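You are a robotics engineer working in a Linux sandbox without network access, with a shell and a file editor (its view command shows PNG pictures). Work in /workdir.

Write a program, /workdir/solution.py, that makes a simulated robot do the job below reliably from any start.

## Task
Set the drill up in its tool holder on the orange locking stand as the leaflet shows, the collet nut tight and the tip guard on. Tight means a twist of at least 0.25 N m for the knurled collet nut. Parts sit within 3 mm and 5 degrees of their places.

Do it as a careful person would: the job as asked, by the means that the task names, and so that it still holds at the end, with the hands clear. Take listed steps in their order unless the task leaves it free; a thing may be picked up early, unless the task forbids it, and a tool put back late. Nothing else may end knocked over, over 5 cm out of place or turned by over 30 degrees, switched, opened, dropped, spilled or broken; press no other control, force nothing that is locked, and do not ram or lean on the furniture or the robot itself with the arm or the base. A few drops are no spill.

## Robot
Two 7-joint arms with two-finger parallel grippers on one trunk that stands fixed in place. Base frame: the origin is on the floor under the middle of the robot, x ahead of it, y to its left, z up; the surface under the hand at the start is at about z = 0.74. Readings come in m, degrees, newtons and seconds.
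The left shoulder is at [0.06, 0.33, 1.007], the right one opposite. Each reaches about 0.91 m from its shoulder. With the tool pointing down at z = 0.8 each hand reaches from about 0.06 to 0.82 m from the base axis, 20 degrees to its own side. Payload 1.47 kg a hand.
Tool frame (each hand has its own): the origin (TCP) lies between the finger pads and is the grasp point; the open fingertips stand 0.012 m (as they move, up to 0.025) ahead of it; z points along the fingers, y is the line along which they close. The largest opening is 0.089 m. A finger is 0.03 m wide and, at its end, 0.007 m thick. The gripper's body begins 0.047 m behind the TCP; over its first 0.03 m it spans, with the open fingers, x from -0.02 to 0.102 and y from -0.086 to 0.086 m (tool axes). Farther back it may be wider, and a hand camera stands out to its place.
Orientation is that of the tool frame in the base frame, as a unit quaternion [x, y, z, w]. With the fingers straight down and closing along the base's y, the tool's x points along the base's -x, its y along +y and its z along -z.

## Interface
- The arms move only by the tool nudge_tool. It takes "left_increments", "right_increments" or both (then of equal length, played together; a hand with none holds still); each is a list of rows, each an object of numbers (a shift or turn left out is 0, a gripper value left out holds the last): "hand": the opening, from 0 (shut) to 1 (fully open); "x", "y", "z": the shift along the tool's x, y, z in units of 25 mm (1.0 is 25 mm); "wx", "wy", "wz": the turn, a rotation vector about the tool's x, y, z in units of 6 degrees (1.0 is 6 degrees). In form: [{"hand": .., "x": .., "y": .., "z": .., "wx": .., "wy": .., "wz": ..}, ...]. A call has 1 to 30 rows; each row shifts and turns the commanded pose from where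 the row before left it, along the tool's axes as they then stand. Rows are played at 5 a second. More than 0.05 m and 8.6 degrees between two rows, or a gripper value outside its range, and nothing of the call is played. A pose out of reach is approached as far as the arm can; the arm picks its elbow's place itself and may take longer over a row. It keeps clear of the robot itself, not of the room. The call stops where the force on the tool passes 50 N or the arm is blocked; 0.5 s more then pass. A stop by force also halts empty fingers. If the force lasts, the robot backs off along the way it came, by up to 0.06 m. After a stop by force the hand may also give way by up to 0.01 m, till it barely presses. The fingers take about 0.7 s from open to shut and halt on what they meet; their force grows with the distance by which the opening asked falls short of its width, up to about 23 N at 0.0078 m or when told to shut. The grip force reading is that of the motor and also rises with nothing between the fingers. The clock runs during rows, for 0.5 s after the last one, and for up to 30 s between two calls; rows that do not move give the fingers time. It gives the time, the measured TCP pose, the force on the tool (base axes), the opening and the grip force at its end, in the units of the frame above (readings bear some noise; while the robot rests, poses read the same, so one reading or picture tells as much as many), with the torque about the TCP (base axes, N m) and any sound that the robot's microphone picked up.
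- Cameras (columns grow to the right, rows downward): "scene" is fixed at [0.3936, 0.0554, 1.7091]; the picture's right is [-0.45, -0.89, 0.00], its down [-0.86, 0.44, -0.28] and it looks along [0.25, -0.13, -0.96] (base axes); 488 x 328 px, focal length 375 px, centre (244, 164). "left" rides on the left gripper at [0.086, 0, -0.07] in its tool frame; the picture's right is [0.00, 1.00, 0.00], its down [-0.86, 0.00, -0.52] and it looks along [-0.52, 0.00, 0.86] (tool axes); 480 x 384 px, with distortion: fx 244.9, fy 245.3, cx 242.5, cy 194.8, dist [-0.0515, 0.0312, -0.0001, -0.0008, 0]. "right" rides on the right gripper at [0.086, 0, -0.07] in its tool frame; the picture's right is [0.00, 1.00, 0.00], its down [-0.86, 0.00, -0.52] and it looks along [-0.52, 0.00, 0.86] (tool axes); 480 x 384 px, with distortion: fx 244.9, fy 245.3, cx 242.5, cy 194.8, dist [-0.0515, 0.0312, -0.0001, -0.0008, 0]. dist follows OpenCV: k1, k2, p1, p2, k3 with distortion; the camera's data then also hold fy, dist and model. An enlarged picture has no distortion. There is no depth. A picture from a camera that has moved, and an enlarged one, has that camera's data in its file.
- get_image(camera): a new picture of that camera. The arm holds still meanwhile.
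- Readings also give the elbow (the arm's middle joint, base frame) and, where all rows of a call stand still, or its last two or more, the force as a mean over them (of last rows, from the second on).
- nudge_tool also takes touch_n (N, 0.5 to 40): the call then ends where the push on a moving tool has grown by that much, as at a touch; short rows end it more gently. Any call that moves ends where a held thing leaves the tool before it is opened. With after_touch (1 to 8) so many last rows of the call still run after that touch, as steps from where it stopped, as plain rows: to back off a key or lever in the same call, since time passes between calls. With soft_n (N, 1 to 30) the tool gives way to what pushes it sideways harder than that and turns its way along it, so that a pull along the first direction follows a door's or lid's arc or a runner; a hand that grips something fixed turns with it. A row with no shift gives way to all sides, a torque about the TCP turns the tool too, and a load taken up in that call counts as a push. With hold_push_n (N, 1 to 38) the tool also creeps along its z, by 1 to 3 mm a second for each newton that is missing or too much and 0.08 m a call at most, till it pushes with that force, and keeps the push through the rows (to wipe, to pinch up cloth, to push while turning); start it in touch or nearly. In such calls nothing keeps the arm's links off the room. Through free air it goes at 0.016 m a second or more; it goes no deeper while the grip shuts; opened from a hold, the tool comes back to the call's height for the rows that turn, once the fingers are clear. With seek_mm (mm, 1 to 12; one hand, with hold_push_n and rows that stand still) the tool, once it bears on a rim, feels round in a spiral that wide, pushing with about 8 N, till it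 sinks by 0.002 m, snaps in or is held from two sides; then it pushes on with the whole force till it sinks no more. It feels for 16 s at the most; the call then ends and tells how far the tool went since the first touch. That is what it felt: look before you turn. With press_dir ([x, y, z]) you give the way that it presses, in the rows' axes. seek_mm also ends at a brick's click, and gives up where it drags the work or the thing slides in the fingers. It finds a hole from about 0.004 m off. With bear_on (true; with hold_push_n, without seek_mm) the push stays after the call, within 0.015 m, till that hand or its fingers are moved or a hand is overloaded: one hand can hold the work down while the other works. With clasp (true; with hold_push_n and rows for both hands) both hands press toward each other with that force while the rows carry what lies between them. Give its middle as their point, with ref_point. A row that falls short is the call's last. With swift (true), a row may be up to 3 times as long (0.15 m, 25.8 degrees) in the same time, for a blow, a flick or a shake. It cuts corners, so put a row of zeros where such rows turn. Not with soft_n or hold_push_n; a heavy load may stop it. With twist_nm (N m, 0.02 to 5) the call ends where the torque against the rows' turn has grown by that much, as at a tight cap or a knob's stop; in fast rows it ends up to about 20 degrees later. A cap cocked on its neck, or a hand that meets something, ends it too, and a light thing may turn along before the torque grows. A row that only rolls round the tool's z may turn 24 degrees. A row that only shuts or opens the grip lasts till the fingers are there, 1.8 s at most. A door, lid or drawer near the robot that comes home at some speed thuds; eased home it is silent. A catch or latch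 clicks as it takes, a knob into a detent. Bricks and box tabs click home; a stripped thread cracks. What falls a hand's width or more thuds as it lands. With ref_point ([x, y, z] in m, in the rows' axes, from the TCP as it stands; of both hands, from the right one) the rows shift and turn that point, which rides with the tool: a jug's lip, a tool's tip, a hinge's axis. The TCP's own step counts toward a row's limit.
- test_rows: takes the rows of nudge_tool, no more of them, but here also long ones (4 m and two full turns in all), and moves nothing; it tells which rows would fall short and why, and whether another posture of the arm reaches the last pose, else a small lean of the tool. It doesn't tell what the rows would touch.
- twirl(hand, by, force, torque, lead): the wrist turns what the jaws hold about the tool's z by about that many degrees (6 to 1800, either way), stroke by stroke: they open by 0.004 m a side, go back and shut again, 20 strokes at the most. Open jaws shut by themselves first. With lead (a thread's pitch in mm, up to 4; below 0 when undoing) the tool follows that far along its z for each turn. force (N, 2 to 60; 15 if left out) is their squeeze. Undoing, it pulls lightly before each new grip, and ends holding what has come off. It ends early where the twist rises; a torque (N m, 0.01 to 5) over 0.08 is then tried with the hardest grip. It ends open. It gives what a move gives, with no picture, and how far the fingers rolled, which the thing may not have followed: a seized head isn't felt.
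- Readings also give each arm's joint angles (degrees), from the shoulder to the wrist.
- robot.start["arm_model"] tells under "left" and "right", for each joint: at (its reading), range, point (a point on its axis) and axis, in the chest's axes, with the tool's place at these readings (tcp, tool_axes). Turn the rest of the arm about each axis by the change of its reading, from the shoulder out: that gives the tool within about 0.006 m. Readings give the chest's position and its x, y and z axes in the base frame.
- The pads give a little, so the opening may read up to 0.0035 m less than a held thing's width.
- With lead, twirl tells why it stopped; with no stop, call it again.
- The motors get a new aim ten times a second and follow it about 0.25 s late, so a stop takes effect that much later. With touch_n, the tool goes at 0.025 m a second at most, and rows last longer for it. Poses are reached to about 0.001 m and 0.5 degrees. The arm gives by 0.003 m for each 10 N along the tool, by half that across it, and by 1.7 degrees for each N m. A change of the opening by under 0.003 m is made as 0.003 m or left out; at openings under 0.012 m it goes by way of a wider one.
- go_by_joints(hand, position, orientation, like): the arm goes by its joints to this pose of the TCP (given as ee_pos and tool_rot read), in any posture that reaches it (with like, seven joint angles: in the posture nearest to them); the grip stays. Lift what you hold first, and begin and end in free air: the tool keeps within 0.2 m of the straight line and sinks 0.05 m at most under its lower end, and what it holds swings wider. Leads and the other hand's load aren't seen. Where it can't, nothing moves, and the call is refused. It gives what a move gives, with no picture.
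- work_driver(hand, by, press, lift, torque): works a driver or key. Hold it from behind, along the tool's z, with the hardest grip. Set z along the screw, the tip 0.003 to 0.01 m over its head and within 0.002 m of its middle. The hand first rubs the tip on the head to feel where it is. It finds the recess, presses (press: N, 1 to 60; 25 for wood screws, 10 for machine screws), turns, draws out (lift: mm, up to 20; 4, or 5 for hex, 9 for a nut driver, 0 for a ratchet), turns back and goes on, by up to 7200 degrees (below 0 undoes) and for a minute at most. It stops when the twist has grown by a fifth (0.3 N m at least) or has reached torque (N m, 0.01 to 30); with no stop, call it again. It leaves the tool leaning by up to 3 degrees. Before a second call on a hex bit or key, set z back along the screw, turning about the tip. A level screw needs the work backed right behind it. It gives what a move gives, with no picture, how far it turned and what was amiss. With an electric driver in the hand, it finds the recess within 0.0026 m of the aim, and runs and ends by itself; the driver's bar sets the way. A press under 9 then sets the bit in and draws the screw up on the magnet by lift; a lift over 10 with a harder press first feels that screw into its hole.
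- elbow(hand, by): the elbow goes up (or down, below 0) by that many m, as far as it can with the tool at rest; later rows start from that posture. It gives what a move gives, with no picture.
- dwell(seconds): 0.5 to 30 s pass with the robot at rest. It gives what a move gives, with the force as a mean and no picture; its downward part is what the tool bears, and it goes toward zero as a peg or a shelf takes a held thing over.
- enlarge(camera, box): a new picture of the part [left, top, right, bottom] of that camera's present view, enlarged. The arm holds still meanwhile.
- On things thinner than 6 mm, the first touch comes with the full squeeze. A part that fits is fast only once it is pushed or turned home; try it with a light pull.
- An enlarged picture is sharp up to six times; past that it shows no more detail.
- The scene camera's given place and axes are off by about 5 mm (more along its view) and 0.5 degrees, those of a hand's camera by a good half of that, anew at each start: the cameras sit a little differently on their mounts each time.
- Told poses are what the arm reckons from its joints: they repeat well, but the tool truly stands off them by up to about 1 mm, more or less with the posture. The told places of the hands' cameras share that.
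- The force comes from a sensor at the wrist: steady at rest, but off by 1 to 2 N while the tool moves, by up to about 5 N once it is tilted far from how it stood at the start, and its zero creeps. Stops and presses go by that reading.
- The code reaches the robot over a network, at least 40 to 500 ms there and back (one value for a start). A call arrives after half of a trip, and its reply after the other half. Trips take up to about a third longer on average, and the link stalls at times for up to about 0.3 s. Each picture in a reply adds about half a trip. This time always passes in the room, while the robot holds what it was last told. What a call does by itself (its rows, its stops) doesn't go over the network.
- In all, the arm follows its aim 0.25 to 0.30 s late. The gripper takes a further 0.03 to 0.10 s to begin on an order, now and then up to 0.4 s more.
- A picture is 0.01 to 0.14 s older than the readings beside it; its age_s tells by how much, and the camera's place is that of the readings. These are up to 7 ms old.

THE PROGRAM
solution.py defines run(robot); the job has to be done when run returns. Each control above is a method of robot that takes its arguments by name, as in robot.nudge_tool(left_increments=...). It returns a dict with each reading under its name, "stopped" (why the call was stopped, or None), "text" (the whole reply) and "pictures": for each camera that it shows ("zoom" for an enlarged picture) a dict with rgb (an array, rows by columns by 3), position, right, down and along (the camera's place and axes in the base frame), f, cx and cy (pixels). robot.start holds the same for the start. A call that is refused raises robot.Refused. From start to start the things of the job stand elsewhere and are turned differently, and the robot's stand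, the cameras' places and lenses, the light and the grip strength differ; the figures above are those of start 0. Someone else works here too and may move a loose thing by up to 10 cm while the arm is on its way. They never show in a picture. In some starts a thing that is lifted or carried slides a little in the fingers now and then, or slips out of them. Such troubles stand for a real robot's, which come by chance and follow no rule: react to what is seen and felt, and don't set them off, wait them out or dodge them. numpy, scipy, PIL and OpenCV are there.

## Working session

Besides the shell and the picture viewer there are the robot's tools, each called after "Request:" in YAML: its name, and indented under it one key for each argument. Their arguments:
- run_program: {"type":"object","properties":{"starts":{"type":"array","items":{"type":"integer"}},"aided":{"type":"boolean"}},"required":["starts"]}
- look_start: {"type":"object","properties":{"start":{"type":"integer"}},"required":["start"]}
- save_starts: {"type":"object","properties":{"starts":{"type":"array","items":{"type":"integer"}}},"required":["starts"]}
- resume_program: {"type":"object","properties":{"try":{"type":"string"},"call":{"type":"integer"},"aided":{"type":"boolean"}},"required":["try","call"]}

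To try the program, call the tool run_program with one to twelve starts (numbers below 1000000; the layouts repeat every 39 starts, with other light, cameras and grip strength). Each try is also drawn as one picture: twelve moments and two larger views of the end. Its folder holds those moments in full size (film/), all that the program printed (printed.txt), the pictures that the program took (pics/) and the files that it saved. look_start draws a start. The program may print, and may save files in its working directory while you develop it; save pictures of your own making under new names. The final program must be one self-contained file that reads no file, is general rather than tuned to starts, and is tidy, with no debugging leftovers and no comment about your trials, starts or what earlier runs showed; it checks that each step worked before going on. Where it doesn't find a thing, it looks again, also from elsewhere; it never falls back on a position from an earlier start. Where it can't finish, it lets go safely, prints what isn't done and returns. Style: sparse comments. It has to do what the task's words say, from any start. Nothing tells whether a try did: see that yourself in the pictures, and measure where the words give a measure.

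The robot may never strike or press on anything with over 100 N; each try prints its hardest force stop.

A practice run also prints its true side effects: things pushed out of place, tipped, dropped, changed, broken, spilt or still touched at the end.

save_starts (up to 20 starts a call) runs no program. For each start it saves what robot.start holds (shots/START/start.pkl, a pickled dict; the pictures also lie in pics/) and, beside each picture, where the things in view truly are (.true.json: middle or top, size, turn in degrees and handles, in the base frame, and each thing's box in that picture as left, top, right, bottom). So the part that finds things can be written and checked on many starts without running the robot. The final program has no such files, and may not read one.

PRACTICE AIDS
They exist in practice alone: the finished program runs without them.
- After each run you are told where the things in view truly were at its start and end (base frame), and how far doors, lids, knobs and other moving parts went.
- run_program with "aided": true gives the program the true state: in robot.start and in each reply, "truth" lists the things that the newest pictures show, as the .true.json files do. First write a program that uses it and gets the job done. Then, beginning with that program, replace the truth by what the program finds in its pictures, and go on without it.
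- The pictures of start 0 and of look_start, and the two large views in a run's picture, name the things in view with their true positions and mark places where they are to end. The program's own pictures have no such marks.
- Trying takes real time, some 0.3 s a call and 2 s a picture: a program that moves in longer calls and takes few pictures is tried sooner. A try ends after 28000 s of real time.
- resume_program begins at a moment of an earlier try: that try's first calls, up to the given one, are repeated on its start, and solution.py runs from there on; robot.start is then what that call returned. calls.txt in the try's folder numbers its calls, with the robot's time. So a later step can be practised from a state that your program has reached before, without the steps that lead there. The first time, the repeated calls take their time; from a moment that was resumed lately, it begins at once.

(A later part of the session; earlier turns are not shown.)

View /workdir/v/a.png

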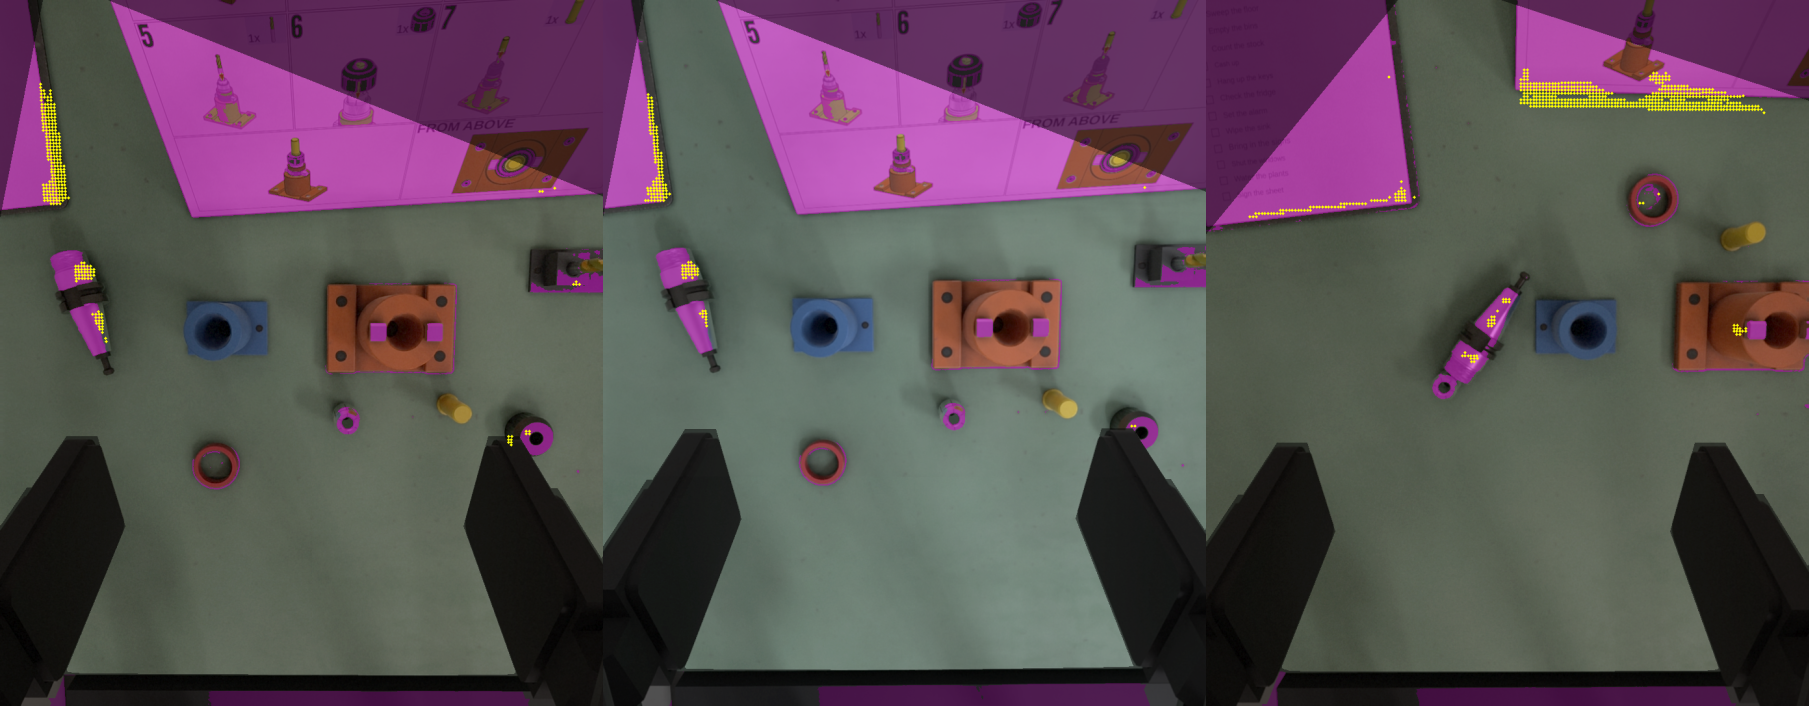

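```bash
cd /workdir && wc -l src/*.py && cat src/a_geometry.py src/b_shapes.py
```

```text
   76 src/a_geometry.py
  214 src/b_shapes.py
  357 src/c_vision.py
  263 src/d_arm.py
  193 src/e_plan.py
  533 src/f_job.py
 1636 total
"""Sets a drill up in its tool holder on the orange locking stand.

Lengths are in mm and angles in degrees; poses are 4x4 matrices in the base frame.
"""
import itertools
from dataclasses import dataclass
from functools import lru_cache

import cv2
import numpy as np
from scipy import ndimage
from scipy.spatial.transform import Rotation

X, Y, Z = np.eye(3)
TABLE = 740.0
HANDS = ("left", "right")


# ---------------------------------------------------------------- geometry

def unit(v):
    return v / np.maximum(np.linalg.norm(v, axis=-1, keepdims=True), 1e-9)


def shift(offset):
    offset = np.asarray(offset, float)
    pose = np.tile(np.eye(4), offset.shape[:-1] + (1, 1))
    pose[..., :3, 3] = offset
    return pose


def turn(axis, degrees):
    vector = np.radians(np.asarray(degrees, float))[..., None] * axis
    pose = np.tile(np.eye(4), vector.shape[:-1] + (1, 1))
    pose[..., :3, :3] = Rotation.from_rotvec(vector.reshape(-1, 3)).as_matrix().reshape(vector.shape + (3,))
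    return pose


def turn_about(point, axis, degrees):
    return shift(point) @ turn(axis, degrees) @ shift(-np.asarray(point))


def halfway(a, b):
    pose = shift((a[:3, 3] + b[:3, 3]) / 2)
    pose[:3, :3] = Rotation.from_matrix([a[:3, :3], b[:3, :3]]).mean().as_matrix()
    return pose


def carry(pose, points):
    moved = np.atleast_2d(points) @ np.swapaxes(pose[..., :3, :3], -1, -2) + pose[..., None, :3, 3]
    return moved[..., 0, :] if np.ndim(points) == 1 else moved


def angle(a, b):
    return np.degrees(np.arccos(np.clip(np.sum(unit(a) * unit(b), -1), -1, 1)))


def rotation_between(a, b):
    return np.degrees(Rotation.from_matrix(a[:3, :3].T @ b[:3, :3]).magnitude())


def steps(low, high, step):
    return np.linspace(low, high, int(np.ceil(abs(high - low) / step)) + 1)


def middles(count):
    return (np.arange(count) + 0.5) / count


def lattice(*axes):
    return np.stack(np.meshgrid(*axes, indexing="ij"), -1).reshape(-1, len(axes))


inverse = np.linalg.inv


# ---------------------------------------------------------------- shapes

ANY, OVER_TABLE, GREEN, ORANGE, RED, YELLOW, BLUE, DARK, STEEL, WHITE = range(10)


def box_distance(points, low, high):
    x, y, z = np.moveaxis(np.abs(points - (low + high) / 2) - (high - low) / 2, -1, 0)
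    outside = np.sqrt(np.maximum(x, 0) ** 2 + np.maximum(y, 0) ** 2 + np.maximum(z, 0) ** 2)
    return outside + np.minimum(np.maximum(np.maximum(x, y), z), 0)


class Shape:
    """A solid of revolution about z, with boxes added to it and cut out of it.

    profile: (r, z, colour of the face that begins there), anticlockwise.
    boxes, cuts: (corner, opposite corner, colour). marks: polylines that show as edges.
    """
    CELL, MARGIN = 0.25, 60

    def __init__(self, profile=(), boxes=(), cuts=(), marks=()):
        self.profile = np.array(profile, float).reshape(-1, 3)
        self.boxes, self.cuts = ([(np.minimum(a, b), np.maximum(a, b), colour) for a, b, colour in listed]
                                 for listed in (boxes, cuts))
        self.faces = [(a[:2], b[:2], int(a[2])) for a, b in zip(self.profile, np.roll(self.profile, -1, 0))
                      if a[0] or b[0]]
        self.lines = [pair for mark in marks for pair in zip(np.array(mark, float), np.array(mark[1:], float))]
        corners = [(s * r, s * r, z) for r, z, _ in self.profile for s in (-1, 1)]
        for low, high, colour in self.boxes:
            box = lattice(*zip(low, high))
            corners += list(box)
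            if colour != ANY:
                self.lines += [(a, b) for a, b in itertools.combinations(box, 2) if np.count_nonzero(a - b) == 1]
        corners += [end for line in self.lines for end in line]
        self.low, self.high = np.min(corners, 0), np.max(corners, 0)
        self.corners = lattice(*zip(self.low, self.high))
        self.middle = (self.low + self.high) / 2
        self.radius = np.linalg.norm(self.high - self.middle)
        if self.faces:
            self._tabulate()

    def _tabulate(self):
        self.origin = np.array([0, self.profile[:, 1].min() - self.MARGIN])
        size = (self.profile[:, :2].max(0) + self.MARGIN - self.origin) / self.CELL
        solid = np.zeros(size[::-1].astype(int), np.uint8)
        cv2.fillPoly(solid, [np.round((self.profile[:, :2] - self.origin) / self.CELL).astype(np.int32)], 1)
        inside, outside = (cv2.distanceTransform(m, cv2.DIST_L2, cv2.DIST_MASK_PRECISE) for m in (solid, 1 - solid))
        self.table = (outside - np.maximum(inside - 1, 0)) * self.CELL

    def distance(self, points):
        """Signed distance of points in the shape's own frame from its surface."""
        nearest = np.full(points.shape[:-1], 1e3)
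        if self.faces:
            column = np.hypot(points[..., 0], points[..., 1]) / self.CELL + 0.5
            row = (points[..., 2] - self.origin[1]) / self.CELL + 0.5
            nearest = self.table[np.clip(row, 0, self.table.shape[0] - 1).astype(int),
                                 np.minimum(column, self.table.shape[1] - 1).astype(int)]
        for low, high, _ in self.cuts:
            nearest = np.maximum(nearest, -box_distance(points, low, high))
        for low, high, _ in self.boxes:
            nearest = np.minimum(nearest, box_distance(points, low, high))
        return nearest

    def edges(self, eye, spacing):
        """Points and directions of the rims, outlines and box edges as seen from eye."""
        points, directions, lines = [], [], list(self.lines)
        for r, z, _ in self.profile[self.profile[:, 0] > 0]:
            phi = 2 * np.pi * middles(int(2 * np.pi * r / spacing) + 4)
            ring = np.stack([np.cos(phi), np.sin(phi), 0 * phi], -1)
            points.append(r * ring + z * Z)
            directions.append(np.cross(Z, ring))
        for a, b, _ in self.faces:
            across, up = b[1] - a[1], a[0] - b[0]
            reach, offset = across * np.hypot(eye[0], eye[1]), across * a[0] + up * (a[1] - eye[2])
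            if across > 0 and abs(offset) < reach:
                for phi in np.arctan2(eye[1], eye[0]) + np.arccos(offset / reach) * np.array([-1, 1]):
                    lines.append([np.array([r * np.cos(phi), r * np.sin(phi), z]) for r, z in (a, b)])
        for a, b in lines:
            along = middles(int(np.linalg.norm(b - a) / spacing) + 1)[:, None]
            points.append(a + along * (b - a))
            directions.append(unit(b - a) + 0 * along)
        points, directions = np.vstack(points), np.vstack(directions)
        bare = np.abs(self.distance(points)) < 0.6 if self.faces or self.boxes else slice(None)
        return points[bare], directions[bare]

    @lru_cache(maxsize=None)
    def skin(self, spacing):
        """Points, normals and colours spread over the surface."""
        patches = []
        for a, b, colour in self.faces:
            across, up = unit(np.array([b[1] - a[1], a[0] - b[0]]))
            for r, z in a + middles(int(np.linalg.norm(b - a) / spacing + 0.7) or 1)[:, None] * (b - a):
                phi = 2 * np.pi * middles(int(2 * np.pi * r / spacing) + 2)
                ring = np.stack([np.cos(phi), np.sin(phi), 0 * phi], -1)
                patches.append((r * ring + z * Z, across * ring + up * Z, colour))
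        for (low, high, colour), axis, side in itertools.product(self.boxes, range(3), (0, 1)):
            spans = [a + (b - a) * middles(int((b - a) / spacing) + 1) for a, b in zip(low, high)]
            spans[axis] = [(low, high)[side][axis]]
            patches.append((lattice(*spans), np.eye(3)[axis] * (2 * side - 1), colour))
        points = np.vstack([p for p, _, _ in patches])
        normals = np.vstack([n + 0 * p for p, n, _ in patches])
        colours = np.concatenate([np.full(len(p), c) for p, _, c in patches])
        bare = np.abs(self.distance(points + normals) - 1) < 0.7
        return points[bare], normals[bare], colours[bare]


@dataclass
class Thing:
    shape: Shape
    pose: np.ndarray

    @property
    def middle(self):
        return carry(self.pose, self.shape.middle)

    def distance(self, points):
        return self.shape.distance((points - self.pose[:3, 3]) @ self.pose[:3, :3])

    def moved(self, motion):
        return Thing(self.shape, motion @ self.pose)


def clearance(points, things, reach=60):
    """Distance of each point from the nearest of the things, up to about reach."""
    flat = points.reshape(-1, 3)
    nearest = np.full(len(flat), float(reach))
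    for thing in things:
        corners = carry(thing.pose, thing.shape.corners)
        near = np.arange(len(flat))
        for axis, low, high in zip(range(3), corners.min(0) - reach, corners.max(0) + reach):
            along = flat[near, axis]
            near = near[(along > low) & (along < high)]
        if len(near):
            nearest[near] = np.minimum(nearest[near], thing.distance(flat[near]))
    return nearest.reshape(points.shape[:-1])


def in_sight(points, eye, things):
    along = np.concatenate([np.geomspace(1, 40, 22), np.arange(45, 220, 5)])
    rays = eye - points
    lengths = np.linalg.norm(rays, axis=1, keepdims=True)
    probes = points[:, None] + unit(rays)[:, None] * np.minimum(along, lengths - 20)[..., None]
    return (clearance(probes, things, reach=1) > -0.4).all(1) & (points[:, 2] > TABLE - 5)


def mirrored(*boxes):
    flip = np.array([1, -1, 1])
    return [(np.array(a) * f, np.array(b) * f, colour) for a, b, colour in boxes for f in (1, flip)]


STAND = Shape([(0, 4, ANY), (34, 4, ORANGE), (34, 75.7, ORANGE), (32.7, 77, ORANGE), (16.5, 77, ANY), (9, 25, ANY),
               (0, 25, ANY)],
              [((-45, -65, 0), (45, 65, 4), ORANGE)]
              + mirrored(((-45, 37, 4), (45, 65, 14), ORANGE), ((-7.3, 18.5, 77), (7.3, 31.8, 86), STEEL)))
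OTHER_STAND = Shape([(0, 4, ANY), (26, 4, BLUE), (26, 78, BLUE), (16.7, 78, ANY), (9, 25, ANY), (0, 25, ANY)],
                    [((-27.5, -41, 0), (27.5, 41, 4), BLUE)])
RACK = Shape(boxes=[((-21, -79, 0), (21, 30, 3), DARK), ((-15.5, -15.5, 3), (15.5, 15.5, 29), DARK),
                    ((-4.5, -54.5, 3), (4.5, -45.5, 20), ANY)])
LEAFLET = Shape(boxes=[((0, -210, 0), (0.5, 210, 297), WHITE), ((0.5, -209, 0), (175, 209, 296), ANY)])
HOLDER = Shape([(0, -71, DARK), (5.5, -71, DARK), (5.5, -66, DARK), (3.5, -64, DARK), (3.5, -53, DARK),
                (7, -53, DARK), (7, -48.4, ANY), (8.8, -48.4, STEEL), (15.9, 0, DARK), (23, 0, DARK),
                (23, 9, DARK), (19, 11, DARK), (19, 13, DARK), (23, 15, DARK), (23, 20, DARK),
                (18, 20, STEEL), (18, 37, STEEL), (16, 37, STEEL), (16, 54, STEEL), (14.2, 54, ANY),
                (13.1, 52.8, ANY), (13.1, 26, ANY), (0, 26, ANY)],
               cuts=mirrored(((-8, 18, -1), (8, 30, 21), ANY)))
RING = Shape([(18.3, 0, RED), (22.6, 0, RED), (22.6, 12, RED), (18.3, 12, RED)])
COLLET = Shape([(6, 0, STEEL), (11.5, 0, ANY), (13, 3, STEEL), (13, 27, ANY), (11.5, 27, ANY), (11.5, 30, ANY),
                (13, 30, STEEL), (13, 35.7, STEEL), (10.6, 40, STEEL), (7.3, 40, ANY), (6.1, 38.5, ANY)])
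DRILL = Shape([(0, 0, ANY), (6, 0, ANY), (6, 45.5, YELLOW), (6, 81.5, YELLOW), (0, 85, ANY)])
NUT = Shape([(16.3, 0, DARK), (21.4, 0, DARK), (21.4, 18.5, DARK), (17, 26, DARK), (7, 26, DARK), (7, 22, DARK),
             (16.3, 22, DARK)])
GUARD = Shape([(7, 0, YELLOW), (11.5, 0, YELLOW), (11.5, 3, YELLOW), (9.5, 3, YELLOW), (9.5, 46.2, YELLOW),
               (8.4, 48, ANY), (0, 48, ANY), (0, 45, ANY), (7, 45, ANY)])


@dataclass(eq=False)
class Part:
    name: str
    shape: Shape
    seat: float       # height of its origin over the table once it is in place
    width: float
    band: tuple       # the stretch of its axis where the pads can hold it
    push: float       # N
    fall: float = 0   # how far it may slide home by its own weight


PARTS = (Part("tool holder", HOLDER, 78, 46, (0, 20), 8),
         Part("marking ring", RING, 98, 45.5, (0, 12), 5, fall=2),
         Part("collet", COLLET, 104, 26, (3, 35), 5, fall=8),
         Part("drill", DRILL, 104, 12, (0, 80), 5),
         Part("collet nut", NUT, 128, 42.6, (0, 18), 4),
         Part("tip guard", GUARD, 148, 19, (5, 48), 4))
NUT_TRAVEL, NUT_LEAD, NUT_TORQUE = 6, 1.5, 0.4
KEY_HEIGHT = 9


def grounded(shape, attitude):
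    """The pose, turned as given, at which the shape touches the table below the base's origin."""
    points = carry(attitude, shape.skin(2)[0])
    return shift([*-carry(attitude, shape.middle)[:2], TABLE - points[:, 2].min()]) @ attitude


def lying(shape, pitch=0):
    return grounded(shape, turn(Y, 90 - pitch) @ turn(Z, 90))


def rests(shape):
    """The ways a part can lie on the table, the usual one first, each with the turns that differ."""
    turns = range(0, 360, 12 if shape.radius > 40 else 24)
    upright, inverted = ((grounded(shape, turn(X, flip)), [0]) for flip in (0, 180))
    on_side = lying(shape, -2.6 * (shape is GUARD)), turns
    return {HOLDER: [on_side, (lying(shape, 13), turns)], DRILL: [on_side],
            RING: [upright, on_side]}.get(shape, [upright, on_side, inverted])
```

```bash
cd /workdir && cat src/c_vision.py
```

```text
# ---------------------------------------------------------------- vision

WORK_AREA = ((150, 960), (-620, 620))
PLAIN, SURE, DOUBTFUL = 0.45, 0.33, 0.18


def mosaic(tiles):
    """One evenly exposed picture from overlapping enlargements of the same view."""
    focal = tiles[0]["f"]
    spans = [(np.array([(0, 0), t["rgb"].shape[1::-1]]) - (t["cx"], t["cy"])) * focal / t["f"] for t in tiles]
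    low, high = np.min(spans, (0, 1)), np.max(spans, (0, 1))
    size = tuple(int(n) for n in high - low)
    whole, filled = np.zeros(size[::-1] + (3,), np.float32), np.zeros(size[::-1], bool)
    for tile, span in zip(tiles, spans):
        scale = focal / tile["f"]
        warp = np.c_[scale * np.eye(2), span[0] - low + (scale - 1) / 2]
        part = cv2.warpAffine(tile["rgb"].astype(np.float32), warp, size, borderMode=cv2.BORDER_REPLICATE)
        covered = cv2.warpAffine(np.ones(tile["rgb"].shape[:2], np.float32), warp, size) > 0.5
        shared = covered & filled
        if shared.any():
            part *= np.median((whole[shared].sum(1) + 3) / (part[shared].sum(1) + 3))
        whole[covered & ~filled] = part[covered & ~filled]
        filled |= covered
    nearest = ndimage.distance_transform_edt(~filled, return_distances=False, return_indices=True)
    return dict(tiles[0], rgb=whole[tuple(nearest)], cx=-low[0], cy=-low[1])


def table_tint(rgb):
    logs = np.log(cv2.blur(rgb.astype(np.float32), (5, 5))[::4, ::4].reshape(-1, 3) + 3)
    red, blue = (logs[:, ::2] - logs[:, 1:2]).T
    green = (red < -0.08) & (blue < 0.03) & (blue > -0.5)
    return np.array([np.median(red[green]), np.median(blue[green])])


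class View:
    """An undistorted picture, its camera's pose (x right, y down) and the fingers that stand before it."""

    def __init__(self, picture, pose, tint, blockers=()):
        self.rgb = picture["rgb"].astype(np.float32)
        self.focal = picture["f"]
        self.centre = np.array([picture["cx"], picture["cy"]]) - 0.5
        self.size = np.array(self.rgb.shape[1::-1])
        self.pose, self.eye, self.blockers = pose, pose[:3, 3], list(blockers)
        self.colours = self._classify(tint)
        self.fields = {}

    def _classify(self, tint):
        """Gives each pixel a bit for every colour that it may have, judged against the table top."""
        logs = np.log(cv2.GaussianBlur(self.rgb, (0, 0), 1) + 3)
        red, blue = np.moveaxis(logs[..., ::2] - logs[..., 1:2] - tint, 2, 0)
        green, light = np.hypot(red, blue) < 0.08, logs.mean(2)
        light -= np.median(light[green] if green.mean() > 0.01 else light)
        grey = (red > 0.09) & (red < 0.55) & (blue > -0.05) & (blue < 0.35)
        free, table = np.ones(green.shape, np.uint8), np.zeros(green.shape, np.uint8)
        patches = cv2.findNonZero(cv2.erode(green.astype(np.uint8), np.ones((9, 9))))
        if patches is not None:
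            cv2.fillConvexPoly(table, cv2.convexHull(patches), 1)
        for thing in self.blockers:
            for low, high, _ in thing.shape.boxes:
                corners = self.project(carry(thing.pose, lattice(*zip(low, high))))
                cv2.fillConvexPoly(free, cv2.convexHull(corners.astype(np.int32)), 0)
        classes = {ANY: free, OVER_TABLE: table, GREEN: green,
                   ORANGE: (red > 0.7) & (blue < -0.05),
                   RED: (red > 0.8) & (blue > -0.05),
                   YELLOW: (red > 0.2) & (red < 0.7) & (blue < -0.45),
                   BLUE: (red < 0) & (blue > 0.35),
                   DARK: (light < -0.6) & (abs(red - 0.25) < 0.4) & (abs(blue - 0.08) < 0.33) | grey & (light < 0),
                   STEEL: grey & (light > -0.6),
                   WHITE: grey & (light > 0.2)}
        return sum(marks.astype(np.int16) << colour for colour, marks in classes.items()) * free

    def has(self, colour):
        return self.colours >> colour & 1 > 0

    def project(self, points):
        local = (points - self.eye) @ self.pose[:3, :3]
        return self.centre + self.focal * local[..., :2] / np.maximum(local[..., 2:], 1)

    def holds(self, pixels):
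        u, v = pixels[..., 0], pixels[..., 1]
        return (u > 1) & (v > 1) & (u < self.size[0] - 2) & (v < self.size[1] - 2)

    def index(self, pixels):
        index = np.clip(pixels + 0.5, 0, self.size - 1).astype(int)
        return index[..., 1], index[..., 0]

    def shows(self, points, colours, within=ANY):
        """Which points lie in the free part of the picture, and which of those have the colour given."""
        pixels = self.project(points)
        bits = self.colours[self.index(pixels)]
        inside = self.holds(pixels) & (bits >> within & 1 > 0)
        return inside, inside & (bits >> colours & 1 > 0)

    def field(self, blur):
        """Edge strength, 0 to 1, as a complex number with twice the angle of the edge's normal."""
        blur = max(1.0, round(2 * blur) / 2)
        if blur not in self.fields:
            dy, dx = np.gradient(cv2.GaussianBlur(self.rgb, (0, 0), blur), axis=(0, 1))
            energy = (dx * dx + dy * dy).sum(2)
            floor = 8 * np.percentile(energy[::4, ::4], 35) + 0.05 / blur ** 2
            scale = 1.5 / (energy + 2 * cv2.GaussianBlur(energy, (0, 0), 2.5 * blur) + floor)
            self.fields[blur] = (((dx + 1j * dy) ** 2).sum(2) * scale).astype(np.complex64)
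        return self.fields[blur]


class Outline:
    """The edges of things that one view should show, and how motions of the things would shift them."""

    def __init__(self, things, view, others, motions):
        points, directions = [], []
        for thing in things:
            spacing = max(1.5, thing.shape.radius / 40)
            own = thing.shape.edges(carry(inverse(thing.pose), view.eye), spacing)
            points.append(carry(thing.pose, own[0]))
            directions.append(own[1] @ thing.pose[:3, :3].T)
        points, directions = np.vstack(points), np.vstack(directions)
        seen = view.holds(view.project(points))
        seen[seen] = in_sight(points[seen], view.eye, [*things, *others, *view.blockers])
        self.view, self.points = view, points[seen]
        self.pixels = view.project(self.points)
        self.normals = unit(view.project(self.points + 0.1 * directions[seen]) - self.pixels) @ [[0, 1], [-1, 0]]
        self.phases = (self.normals @ [1, -1j]) ** 2
        self.scale = view.focal / np.linalg.norm(things[0].middle - view.eye)
        self.flow = np.stack([view.project(carry(m(0.1), self.points)) - self.pixels for m in motions]) / 0.1
        self.slopes = np.sum(self.flow * self.normals, -1) / self.scale

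    def response(self, offsets, blur):
        return (self.view.field(blur * self.scale)[self.view.index(self.pixels + offsets)] * self.phases).real


def slide(axis):
    return lambda amount: shift(axis * amount)


def swing(point, axis):
    return lambda amount: turn_about(point, axis, amount)


def combine(motions, amounts):
    return np.linalg.multi_dot([np.eye(4)] + [motion(amount) for motion, amount in zip(motions, amounts)])


def fit_edges(things, views, motions, spans, others=(), sigmas=None):
    """The motion of the things that lays their edges best on the views, and the share of edges then matched."""
    spans = np.array(spans, float)
    sigmas = 2 * np.maximum(spans, 1) if sigmas is None else np.array(sigmas, float)
    amounts = np.zeros(len(motions))

    def outlines():
        placed = [thing.moved(combine(motions, amounts)) for thing in things]
        return [o for o in (Outline(placed, view, others, motions) for view in views) if len(o.points) > 5]

    found = outlines()
    if not found:
        return np.eye(4), 0.0
    travels = 2 * spans * np.sqrt(np.mean(np.hstack([o.slopes for o in found]) ** 2, 1))
    step = max(0.6, (np.prod(np.maximum(travels, 1)) / 3000) ** (1 / max(1, np.count_nonzero(spans))))
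    tries = lattice(*[np.linspace(-s, s, 2 * int(t / step / 2 + 0.5) + 1) if t > step else [0]
                      for s, t in zip(spans, travels)])
    scores = sum(np.concatenate([o.response(np.tensordot(chunk, o.flow, 1), step).sum(1)
                                 for chunk in np.array_split(tries, 1 + len(tries) // 500)]) for o in found)
    amounts = tries[np.argmax(scores / sum(len(o.points) for o in found) - 0.01 * np.sum((tries / sigmas) ** 2, 1))]

    offsets = steps(-3, 3, 0.1)[:, None]
    for window in (1.2 * step, 0.5):
        found = outlines()
        if not found:
            return np.eye(4), 0.0
        slopes = np.hstack([o.slopes for o in found]).T
        strength = np.hstack([o.response(offsets[..., None] * o.normals * o.scale, window / 2) for o in found])
        change = np.zeros(len(motions))
        for _ in range(12):
            pull = np.maximum(strength, 0) ** 3 * np.exp(-0.5 * ((offsets - slopes @ change) / window) ** 2)
            weights = pull.sum(0) / (pull.sum(0) + 1)
            targets = (pull * offsets).sum(0) / (pull.sum(0) + 1e-9)
            change = np.linalg.solve(slopes.T * weights @ slopes + np.diag(sigmas ** -2),
                                     slopes.T @ (weights * targets) - amounts / sigmas ** 2)
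        amounts = amounts + change
    near = np.abs(offsets - slopes @ change) < 0.35
    return combine(motions, amounts), float(np.mean(np.where(near, strength, -1).max(0).clip(-0.3, 1)))


def painted(shape):
    points, normals, colours = shape.skin(shape.radius / 12)
    return points[colours != ANY], normals[colours != ANY], colours[colours != ANY]


def main_colour(shape):
    return np.bincount(painted(shape)[2]).argmax()


def telling(normals, colours, rays):
    """How much each patch tells when seen along the rays. Steel that mirrors the table tells nothing."""
    facing = np.maximum(np.sum(normals * rays, -1), 0)
    return facing * ((colours != STEEL) | (2 * facing * normals[:, 2] > rays[..., 2] + 0.1))


def colour_match(thing, view, others):
    """The share of the thing's visible surface that has its colour, and the share of it that is in view."""
    points, normals, colours = painted(thing.shape)
    points, normals = carry(thing.pose, points), normals @ thing.pose[:3, :3].T
    facing = telling(normals, colours, unit(view.eye - points)) * in_sight(points, view.eye, [thing])
    clear = facing * in_sight(points, view.eye, others)
    inside, right = view.shows(points, colours)
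    return clear @ right / max(clear @ inside, 1e-6), clear @ inside / max(facing.sum(), 1e-6)


def blending(thing, view):
    """The share of a band round the thing's outline that has the thing's own colour."""
    pixels = view.project(carry(thing.pose, thing.shape.skin(thing.shape.radius / 12)[0]))
    hull = np.zeros(view.size[::-1], np.uint8)
    cv2.fillConvexPoly(hull, cv2.convexHull(pixels.astype(np.int32)), 1)
    apart = cv2.distanceTransform(1 - hull, cv2.DIST_L2, 3) * np.linalg.norm(thing.middle - view.eye) / view.focal
    band = (apart > 2.5) & (apart < 7) & view.has(ANY)
    return np.count_nonzero(band & view.has(main_colour(thing.shape))) / max(np.count_nonzero(band), 1)


def backed(thing, view, others):
    """The share of the thing that has a known thing of its own colour behind it."""
    points = carry(thing.pose, thing.shape.skin(thing.shape.radius / 5)[0])
    probes = points + steps(0, 70, 2)[:, None, None] * unit(points - view.eye)
    alike = [other for other in others if main_colour(other.shape) == main_colour(thing.shape)]
    return np.mean(clearance(probes, alike, 3).min(0) < 2)


def bare_table(thing, view):
    inside, green = view.shows(carry(thing.pose, painted(thing.shape)[0]), GREEN)
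    return green.sum() > 0.7 * inside.sum()


def colour_peaks(shape, rest, spins, view, area):
    """Poses on the table, best first, at which the shape's colours show and its surroundings differ."""
    step = np.clip(shape.radius / 12, 3, 10)
    points, normals, colours = painted(shape)
    main, within = main_colour(shape), ANY if shape is LEAFLET else OVER_TABLE
    shuffle = np.random.default_rng(0).permutation
    thing, points, normals = Thing(shape, rest), carry(rest, points), normals @ rest[:3, :3].T
    upper = normals[:, 2] > np.where(colours == STEEL, 0.6, -0.2)
    upper = shuffle(np.flatnonzero(upper & in_sight(points + normals, points + 500 * Z, [thing])))
    halo = (points[::3, None] + 2 * step * turn(Z, np.arange(0, 360, 45))[:, :3, 0]).reshape(-1, 3)
    halo[:, 2] = TABLE
    halo = shuffle(halo[clearance(halo[:, None] + steps(0, 90, 6)[:, None] * Z, [thing]).min(1) > step])
    grid = lattice(steps(*area[0], step), steps(*area[1], step), [0])
    apart = ndimage.distance_transform_edt(~ndimage.binary_erosion(view.has(main) & view.has(within)))
    reach = (shape.radius / 2 + 20) * view.focal / (view.eye[2] - TABLE)
    grid, peaks = grid[apart[view.index(view.project(grid + TABLE * Z))] < reach], []
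    for spin in turn(Z, spins):
        cells = grid
        for count, keep in ((16, 1000), (160, 6000 // len(spins) // 4)):
            chosen = upper[:count]
            rays = unit(view.eye - cells - thing.middle)[:, None]
            weights = telling(carry(spin, normals[chosen]), colours[chosen], rays)
            inside, right = view.shows(cells[:, None] + carry(spin, points[chosen]), colours[chosen], within)
            scores = (weights * right).sum(1) / ((weights * inside).sum(1) + 0.3 * weights.sum(1) + 1e-6)
            around, same = view.shows(cells[:, None] + carry(spin, halo[:count]), main)
            scores -= (same.sum(1) + 0.5) / (around.sum(1) + 1)
            best = np.argsort(-scores)[:keep]
            cells, scores = cells[best], scores[best]
        peaks += [(score, shift(cell) @ spin @ rest) for score, cell in zip(scores, cells) if score > 0]
    return [pose for _, pose in sorted(peaks, key=lambda peak: -peak[0])]


def sureness_of(thing, edges, view, others):
    colour, visible = colour_match(thing, view, others)
    return max(edges, 0) * min(1.0, colour / 0.75) ** 2 * min(1.0, visible / 0.6) ** 0.5


def fit_loose(thing, view, others, motions, spans, sigmas=None):
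    motion, edges = fit_edges([thing], [view], motions, spans, others, sigmas)
    thing = thing.moved(motion)
    distinct = min(1.0, 1.15 - blending(thing, view)) * min(1.0, 1.3 - backed(thing, view, others))
    return thing, distinct * sureness_of(thing, edges, view, others)


def refine(thing, view, others, span, may_turn=True):
    """The thing moved along the table to where the view shows it, and how sure that is."""
    motions, spans = [slide(X), slide(Y)], [span, span]
    if may_turn and (abs(thing.pose[2, 2]) < 0.99 or thing.shape.boxes):
        motions.append(swing(thing.middle, Z))
        spans.append(np.degrees(span / thing.shape.radius) + 2)
    return fit_loose(thing, view, others, motions, spans)


def search(shape, rest, spins, view, others, doubts=(), area=WORK_AREA):
    """The likeliest place of a shape in the view, and how sure that is. doubts: places that deceived before."""
    def clashes(pose, depth):
        gaps = clearance(carry(pose, skin), others)
        return gaps.min() < -depth or np.mean(gaps < 1) > 0.4

    best, tried, skin = (None, 0.0), [], shape.skin(shape.radius / 5)[0]
    for pose in colour_peaks(shape, rest, spins, view, area):
        points = carry(pose, skin)
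        if any(np.linalg.norm(points - old, axis=1).mean() < shape.radius / 4 for old in tried):
            continue
        if clashes(pose, 10) or not in_sight(points[::5], view.eye, others).any():
            continue
        tried.append(points)
        thing, sureness = refine(Thing(shape, pose), view, others, max(7, shape.radius / 8))
        trusted = sureness * 0.5 ** sum(np.linalg.norm(thing.middle - doubt) < 15 for doubt in doubts)
        if sureness > DOUBTFUL and trusted > best[1] and not clashes(thing.pose, 7):
            best = thing, trusted
        if len(tried) * best[1] > 1 and best[1] > SURE or len(tried) == 12:
            break
    return best


def surest(finds):
    return max(finds, key=lambda find: find[1])


def settled(thing, eye, others):
    """The thing moved along the line of sight till it rests on the table or on what is under it."""
    offsets = steps(-40, 20, 0.5)[:, None] * unit(thing.middle - eye)
    points = carry(thing.pose, thing.shape.skin(thing.shape.radius / 8)[0]) + offsets[:, None]
    above = points[..., 2].min(1) > TABLE
    free = above & (clearance(points, others).min(1) > -1.5)
    fitting = np.flatnonzero(free if free.any() else above)
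    return thing.moved(shift(offsets[fitting[-1]])) if len(fitting) else thing


def leaning(thing, view, others):
    """The best fit of a part that may lean on something."""
    finds = []
    for tilts in lattice([0, -14, 14], [0, -14, 14]):
        tipping = [swing(thing.middle, axis) for axis in thing.pose[:3, :2].T]
        start = settled(thing.moved(combine(tipping, tilts)), view.eye, others)
        motions = [slide(X), slide(Y), *(swing(start.middle, axis) for axis in start.pose[:3, :2].T)]
        finds.append(fit_loose(start, view, others, [*motions, slide(unit(view.eye - start.middle))],
                               [4, 4, 7, 7, 0], [9, 9, 9, 9, 3]))
    return refine(settled(surest(finds)[0], view.eye, others), view, others, 2)


def examine(guess, view, others):
    """How a part lies near the place guessed, seen from close by, and how sure that is."""
    shape, ways = guess.shape, rests(guess.shape)
    best = refine(guess, view, others, 9)
    if best[1] < PLAIN or guess.pose[2, 2] < 0.99 and shape is not HOLDER:
        area = [(middle - 45, middle + 45) for middle in guess.middle[:2]]
        finds = [best] + [search(shape, rest, spins, view, others, area=area) for rest, spins in ways]
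        finds = [(thing, sureness) for thing, sureness in finds if thing]
        finds += [refine(thing.moved(turn_about(thing.middle, Z, 180)), view, others, 5)
                  for thing, _ in finds if abs(thing.pose[2, 2]) < 0.5]
        best = surest([(best[0], 1.03 * best[1])] + finds)
        other = leaning(best[0], view, others)
        best = other if other[1] > 1.15 * best[1] else best
    return best


def lengthwise(thing, views):
    """A long thing moved along itself to where the views together show its ends."""
    def fitted(start):
        motion, edges = fit_edges([start], views, [slide(thing.pose[:3, 1])], [15])
        return start.moved(motion), edges * sum(np.prod(colour_match(start.moved(motion), view, ())) for view in views)

    return surest(fitted(thing.moved(shift(offset * thing.pose[:3, 1]))) for offset in steps(-210, 210, 30))[0]
```

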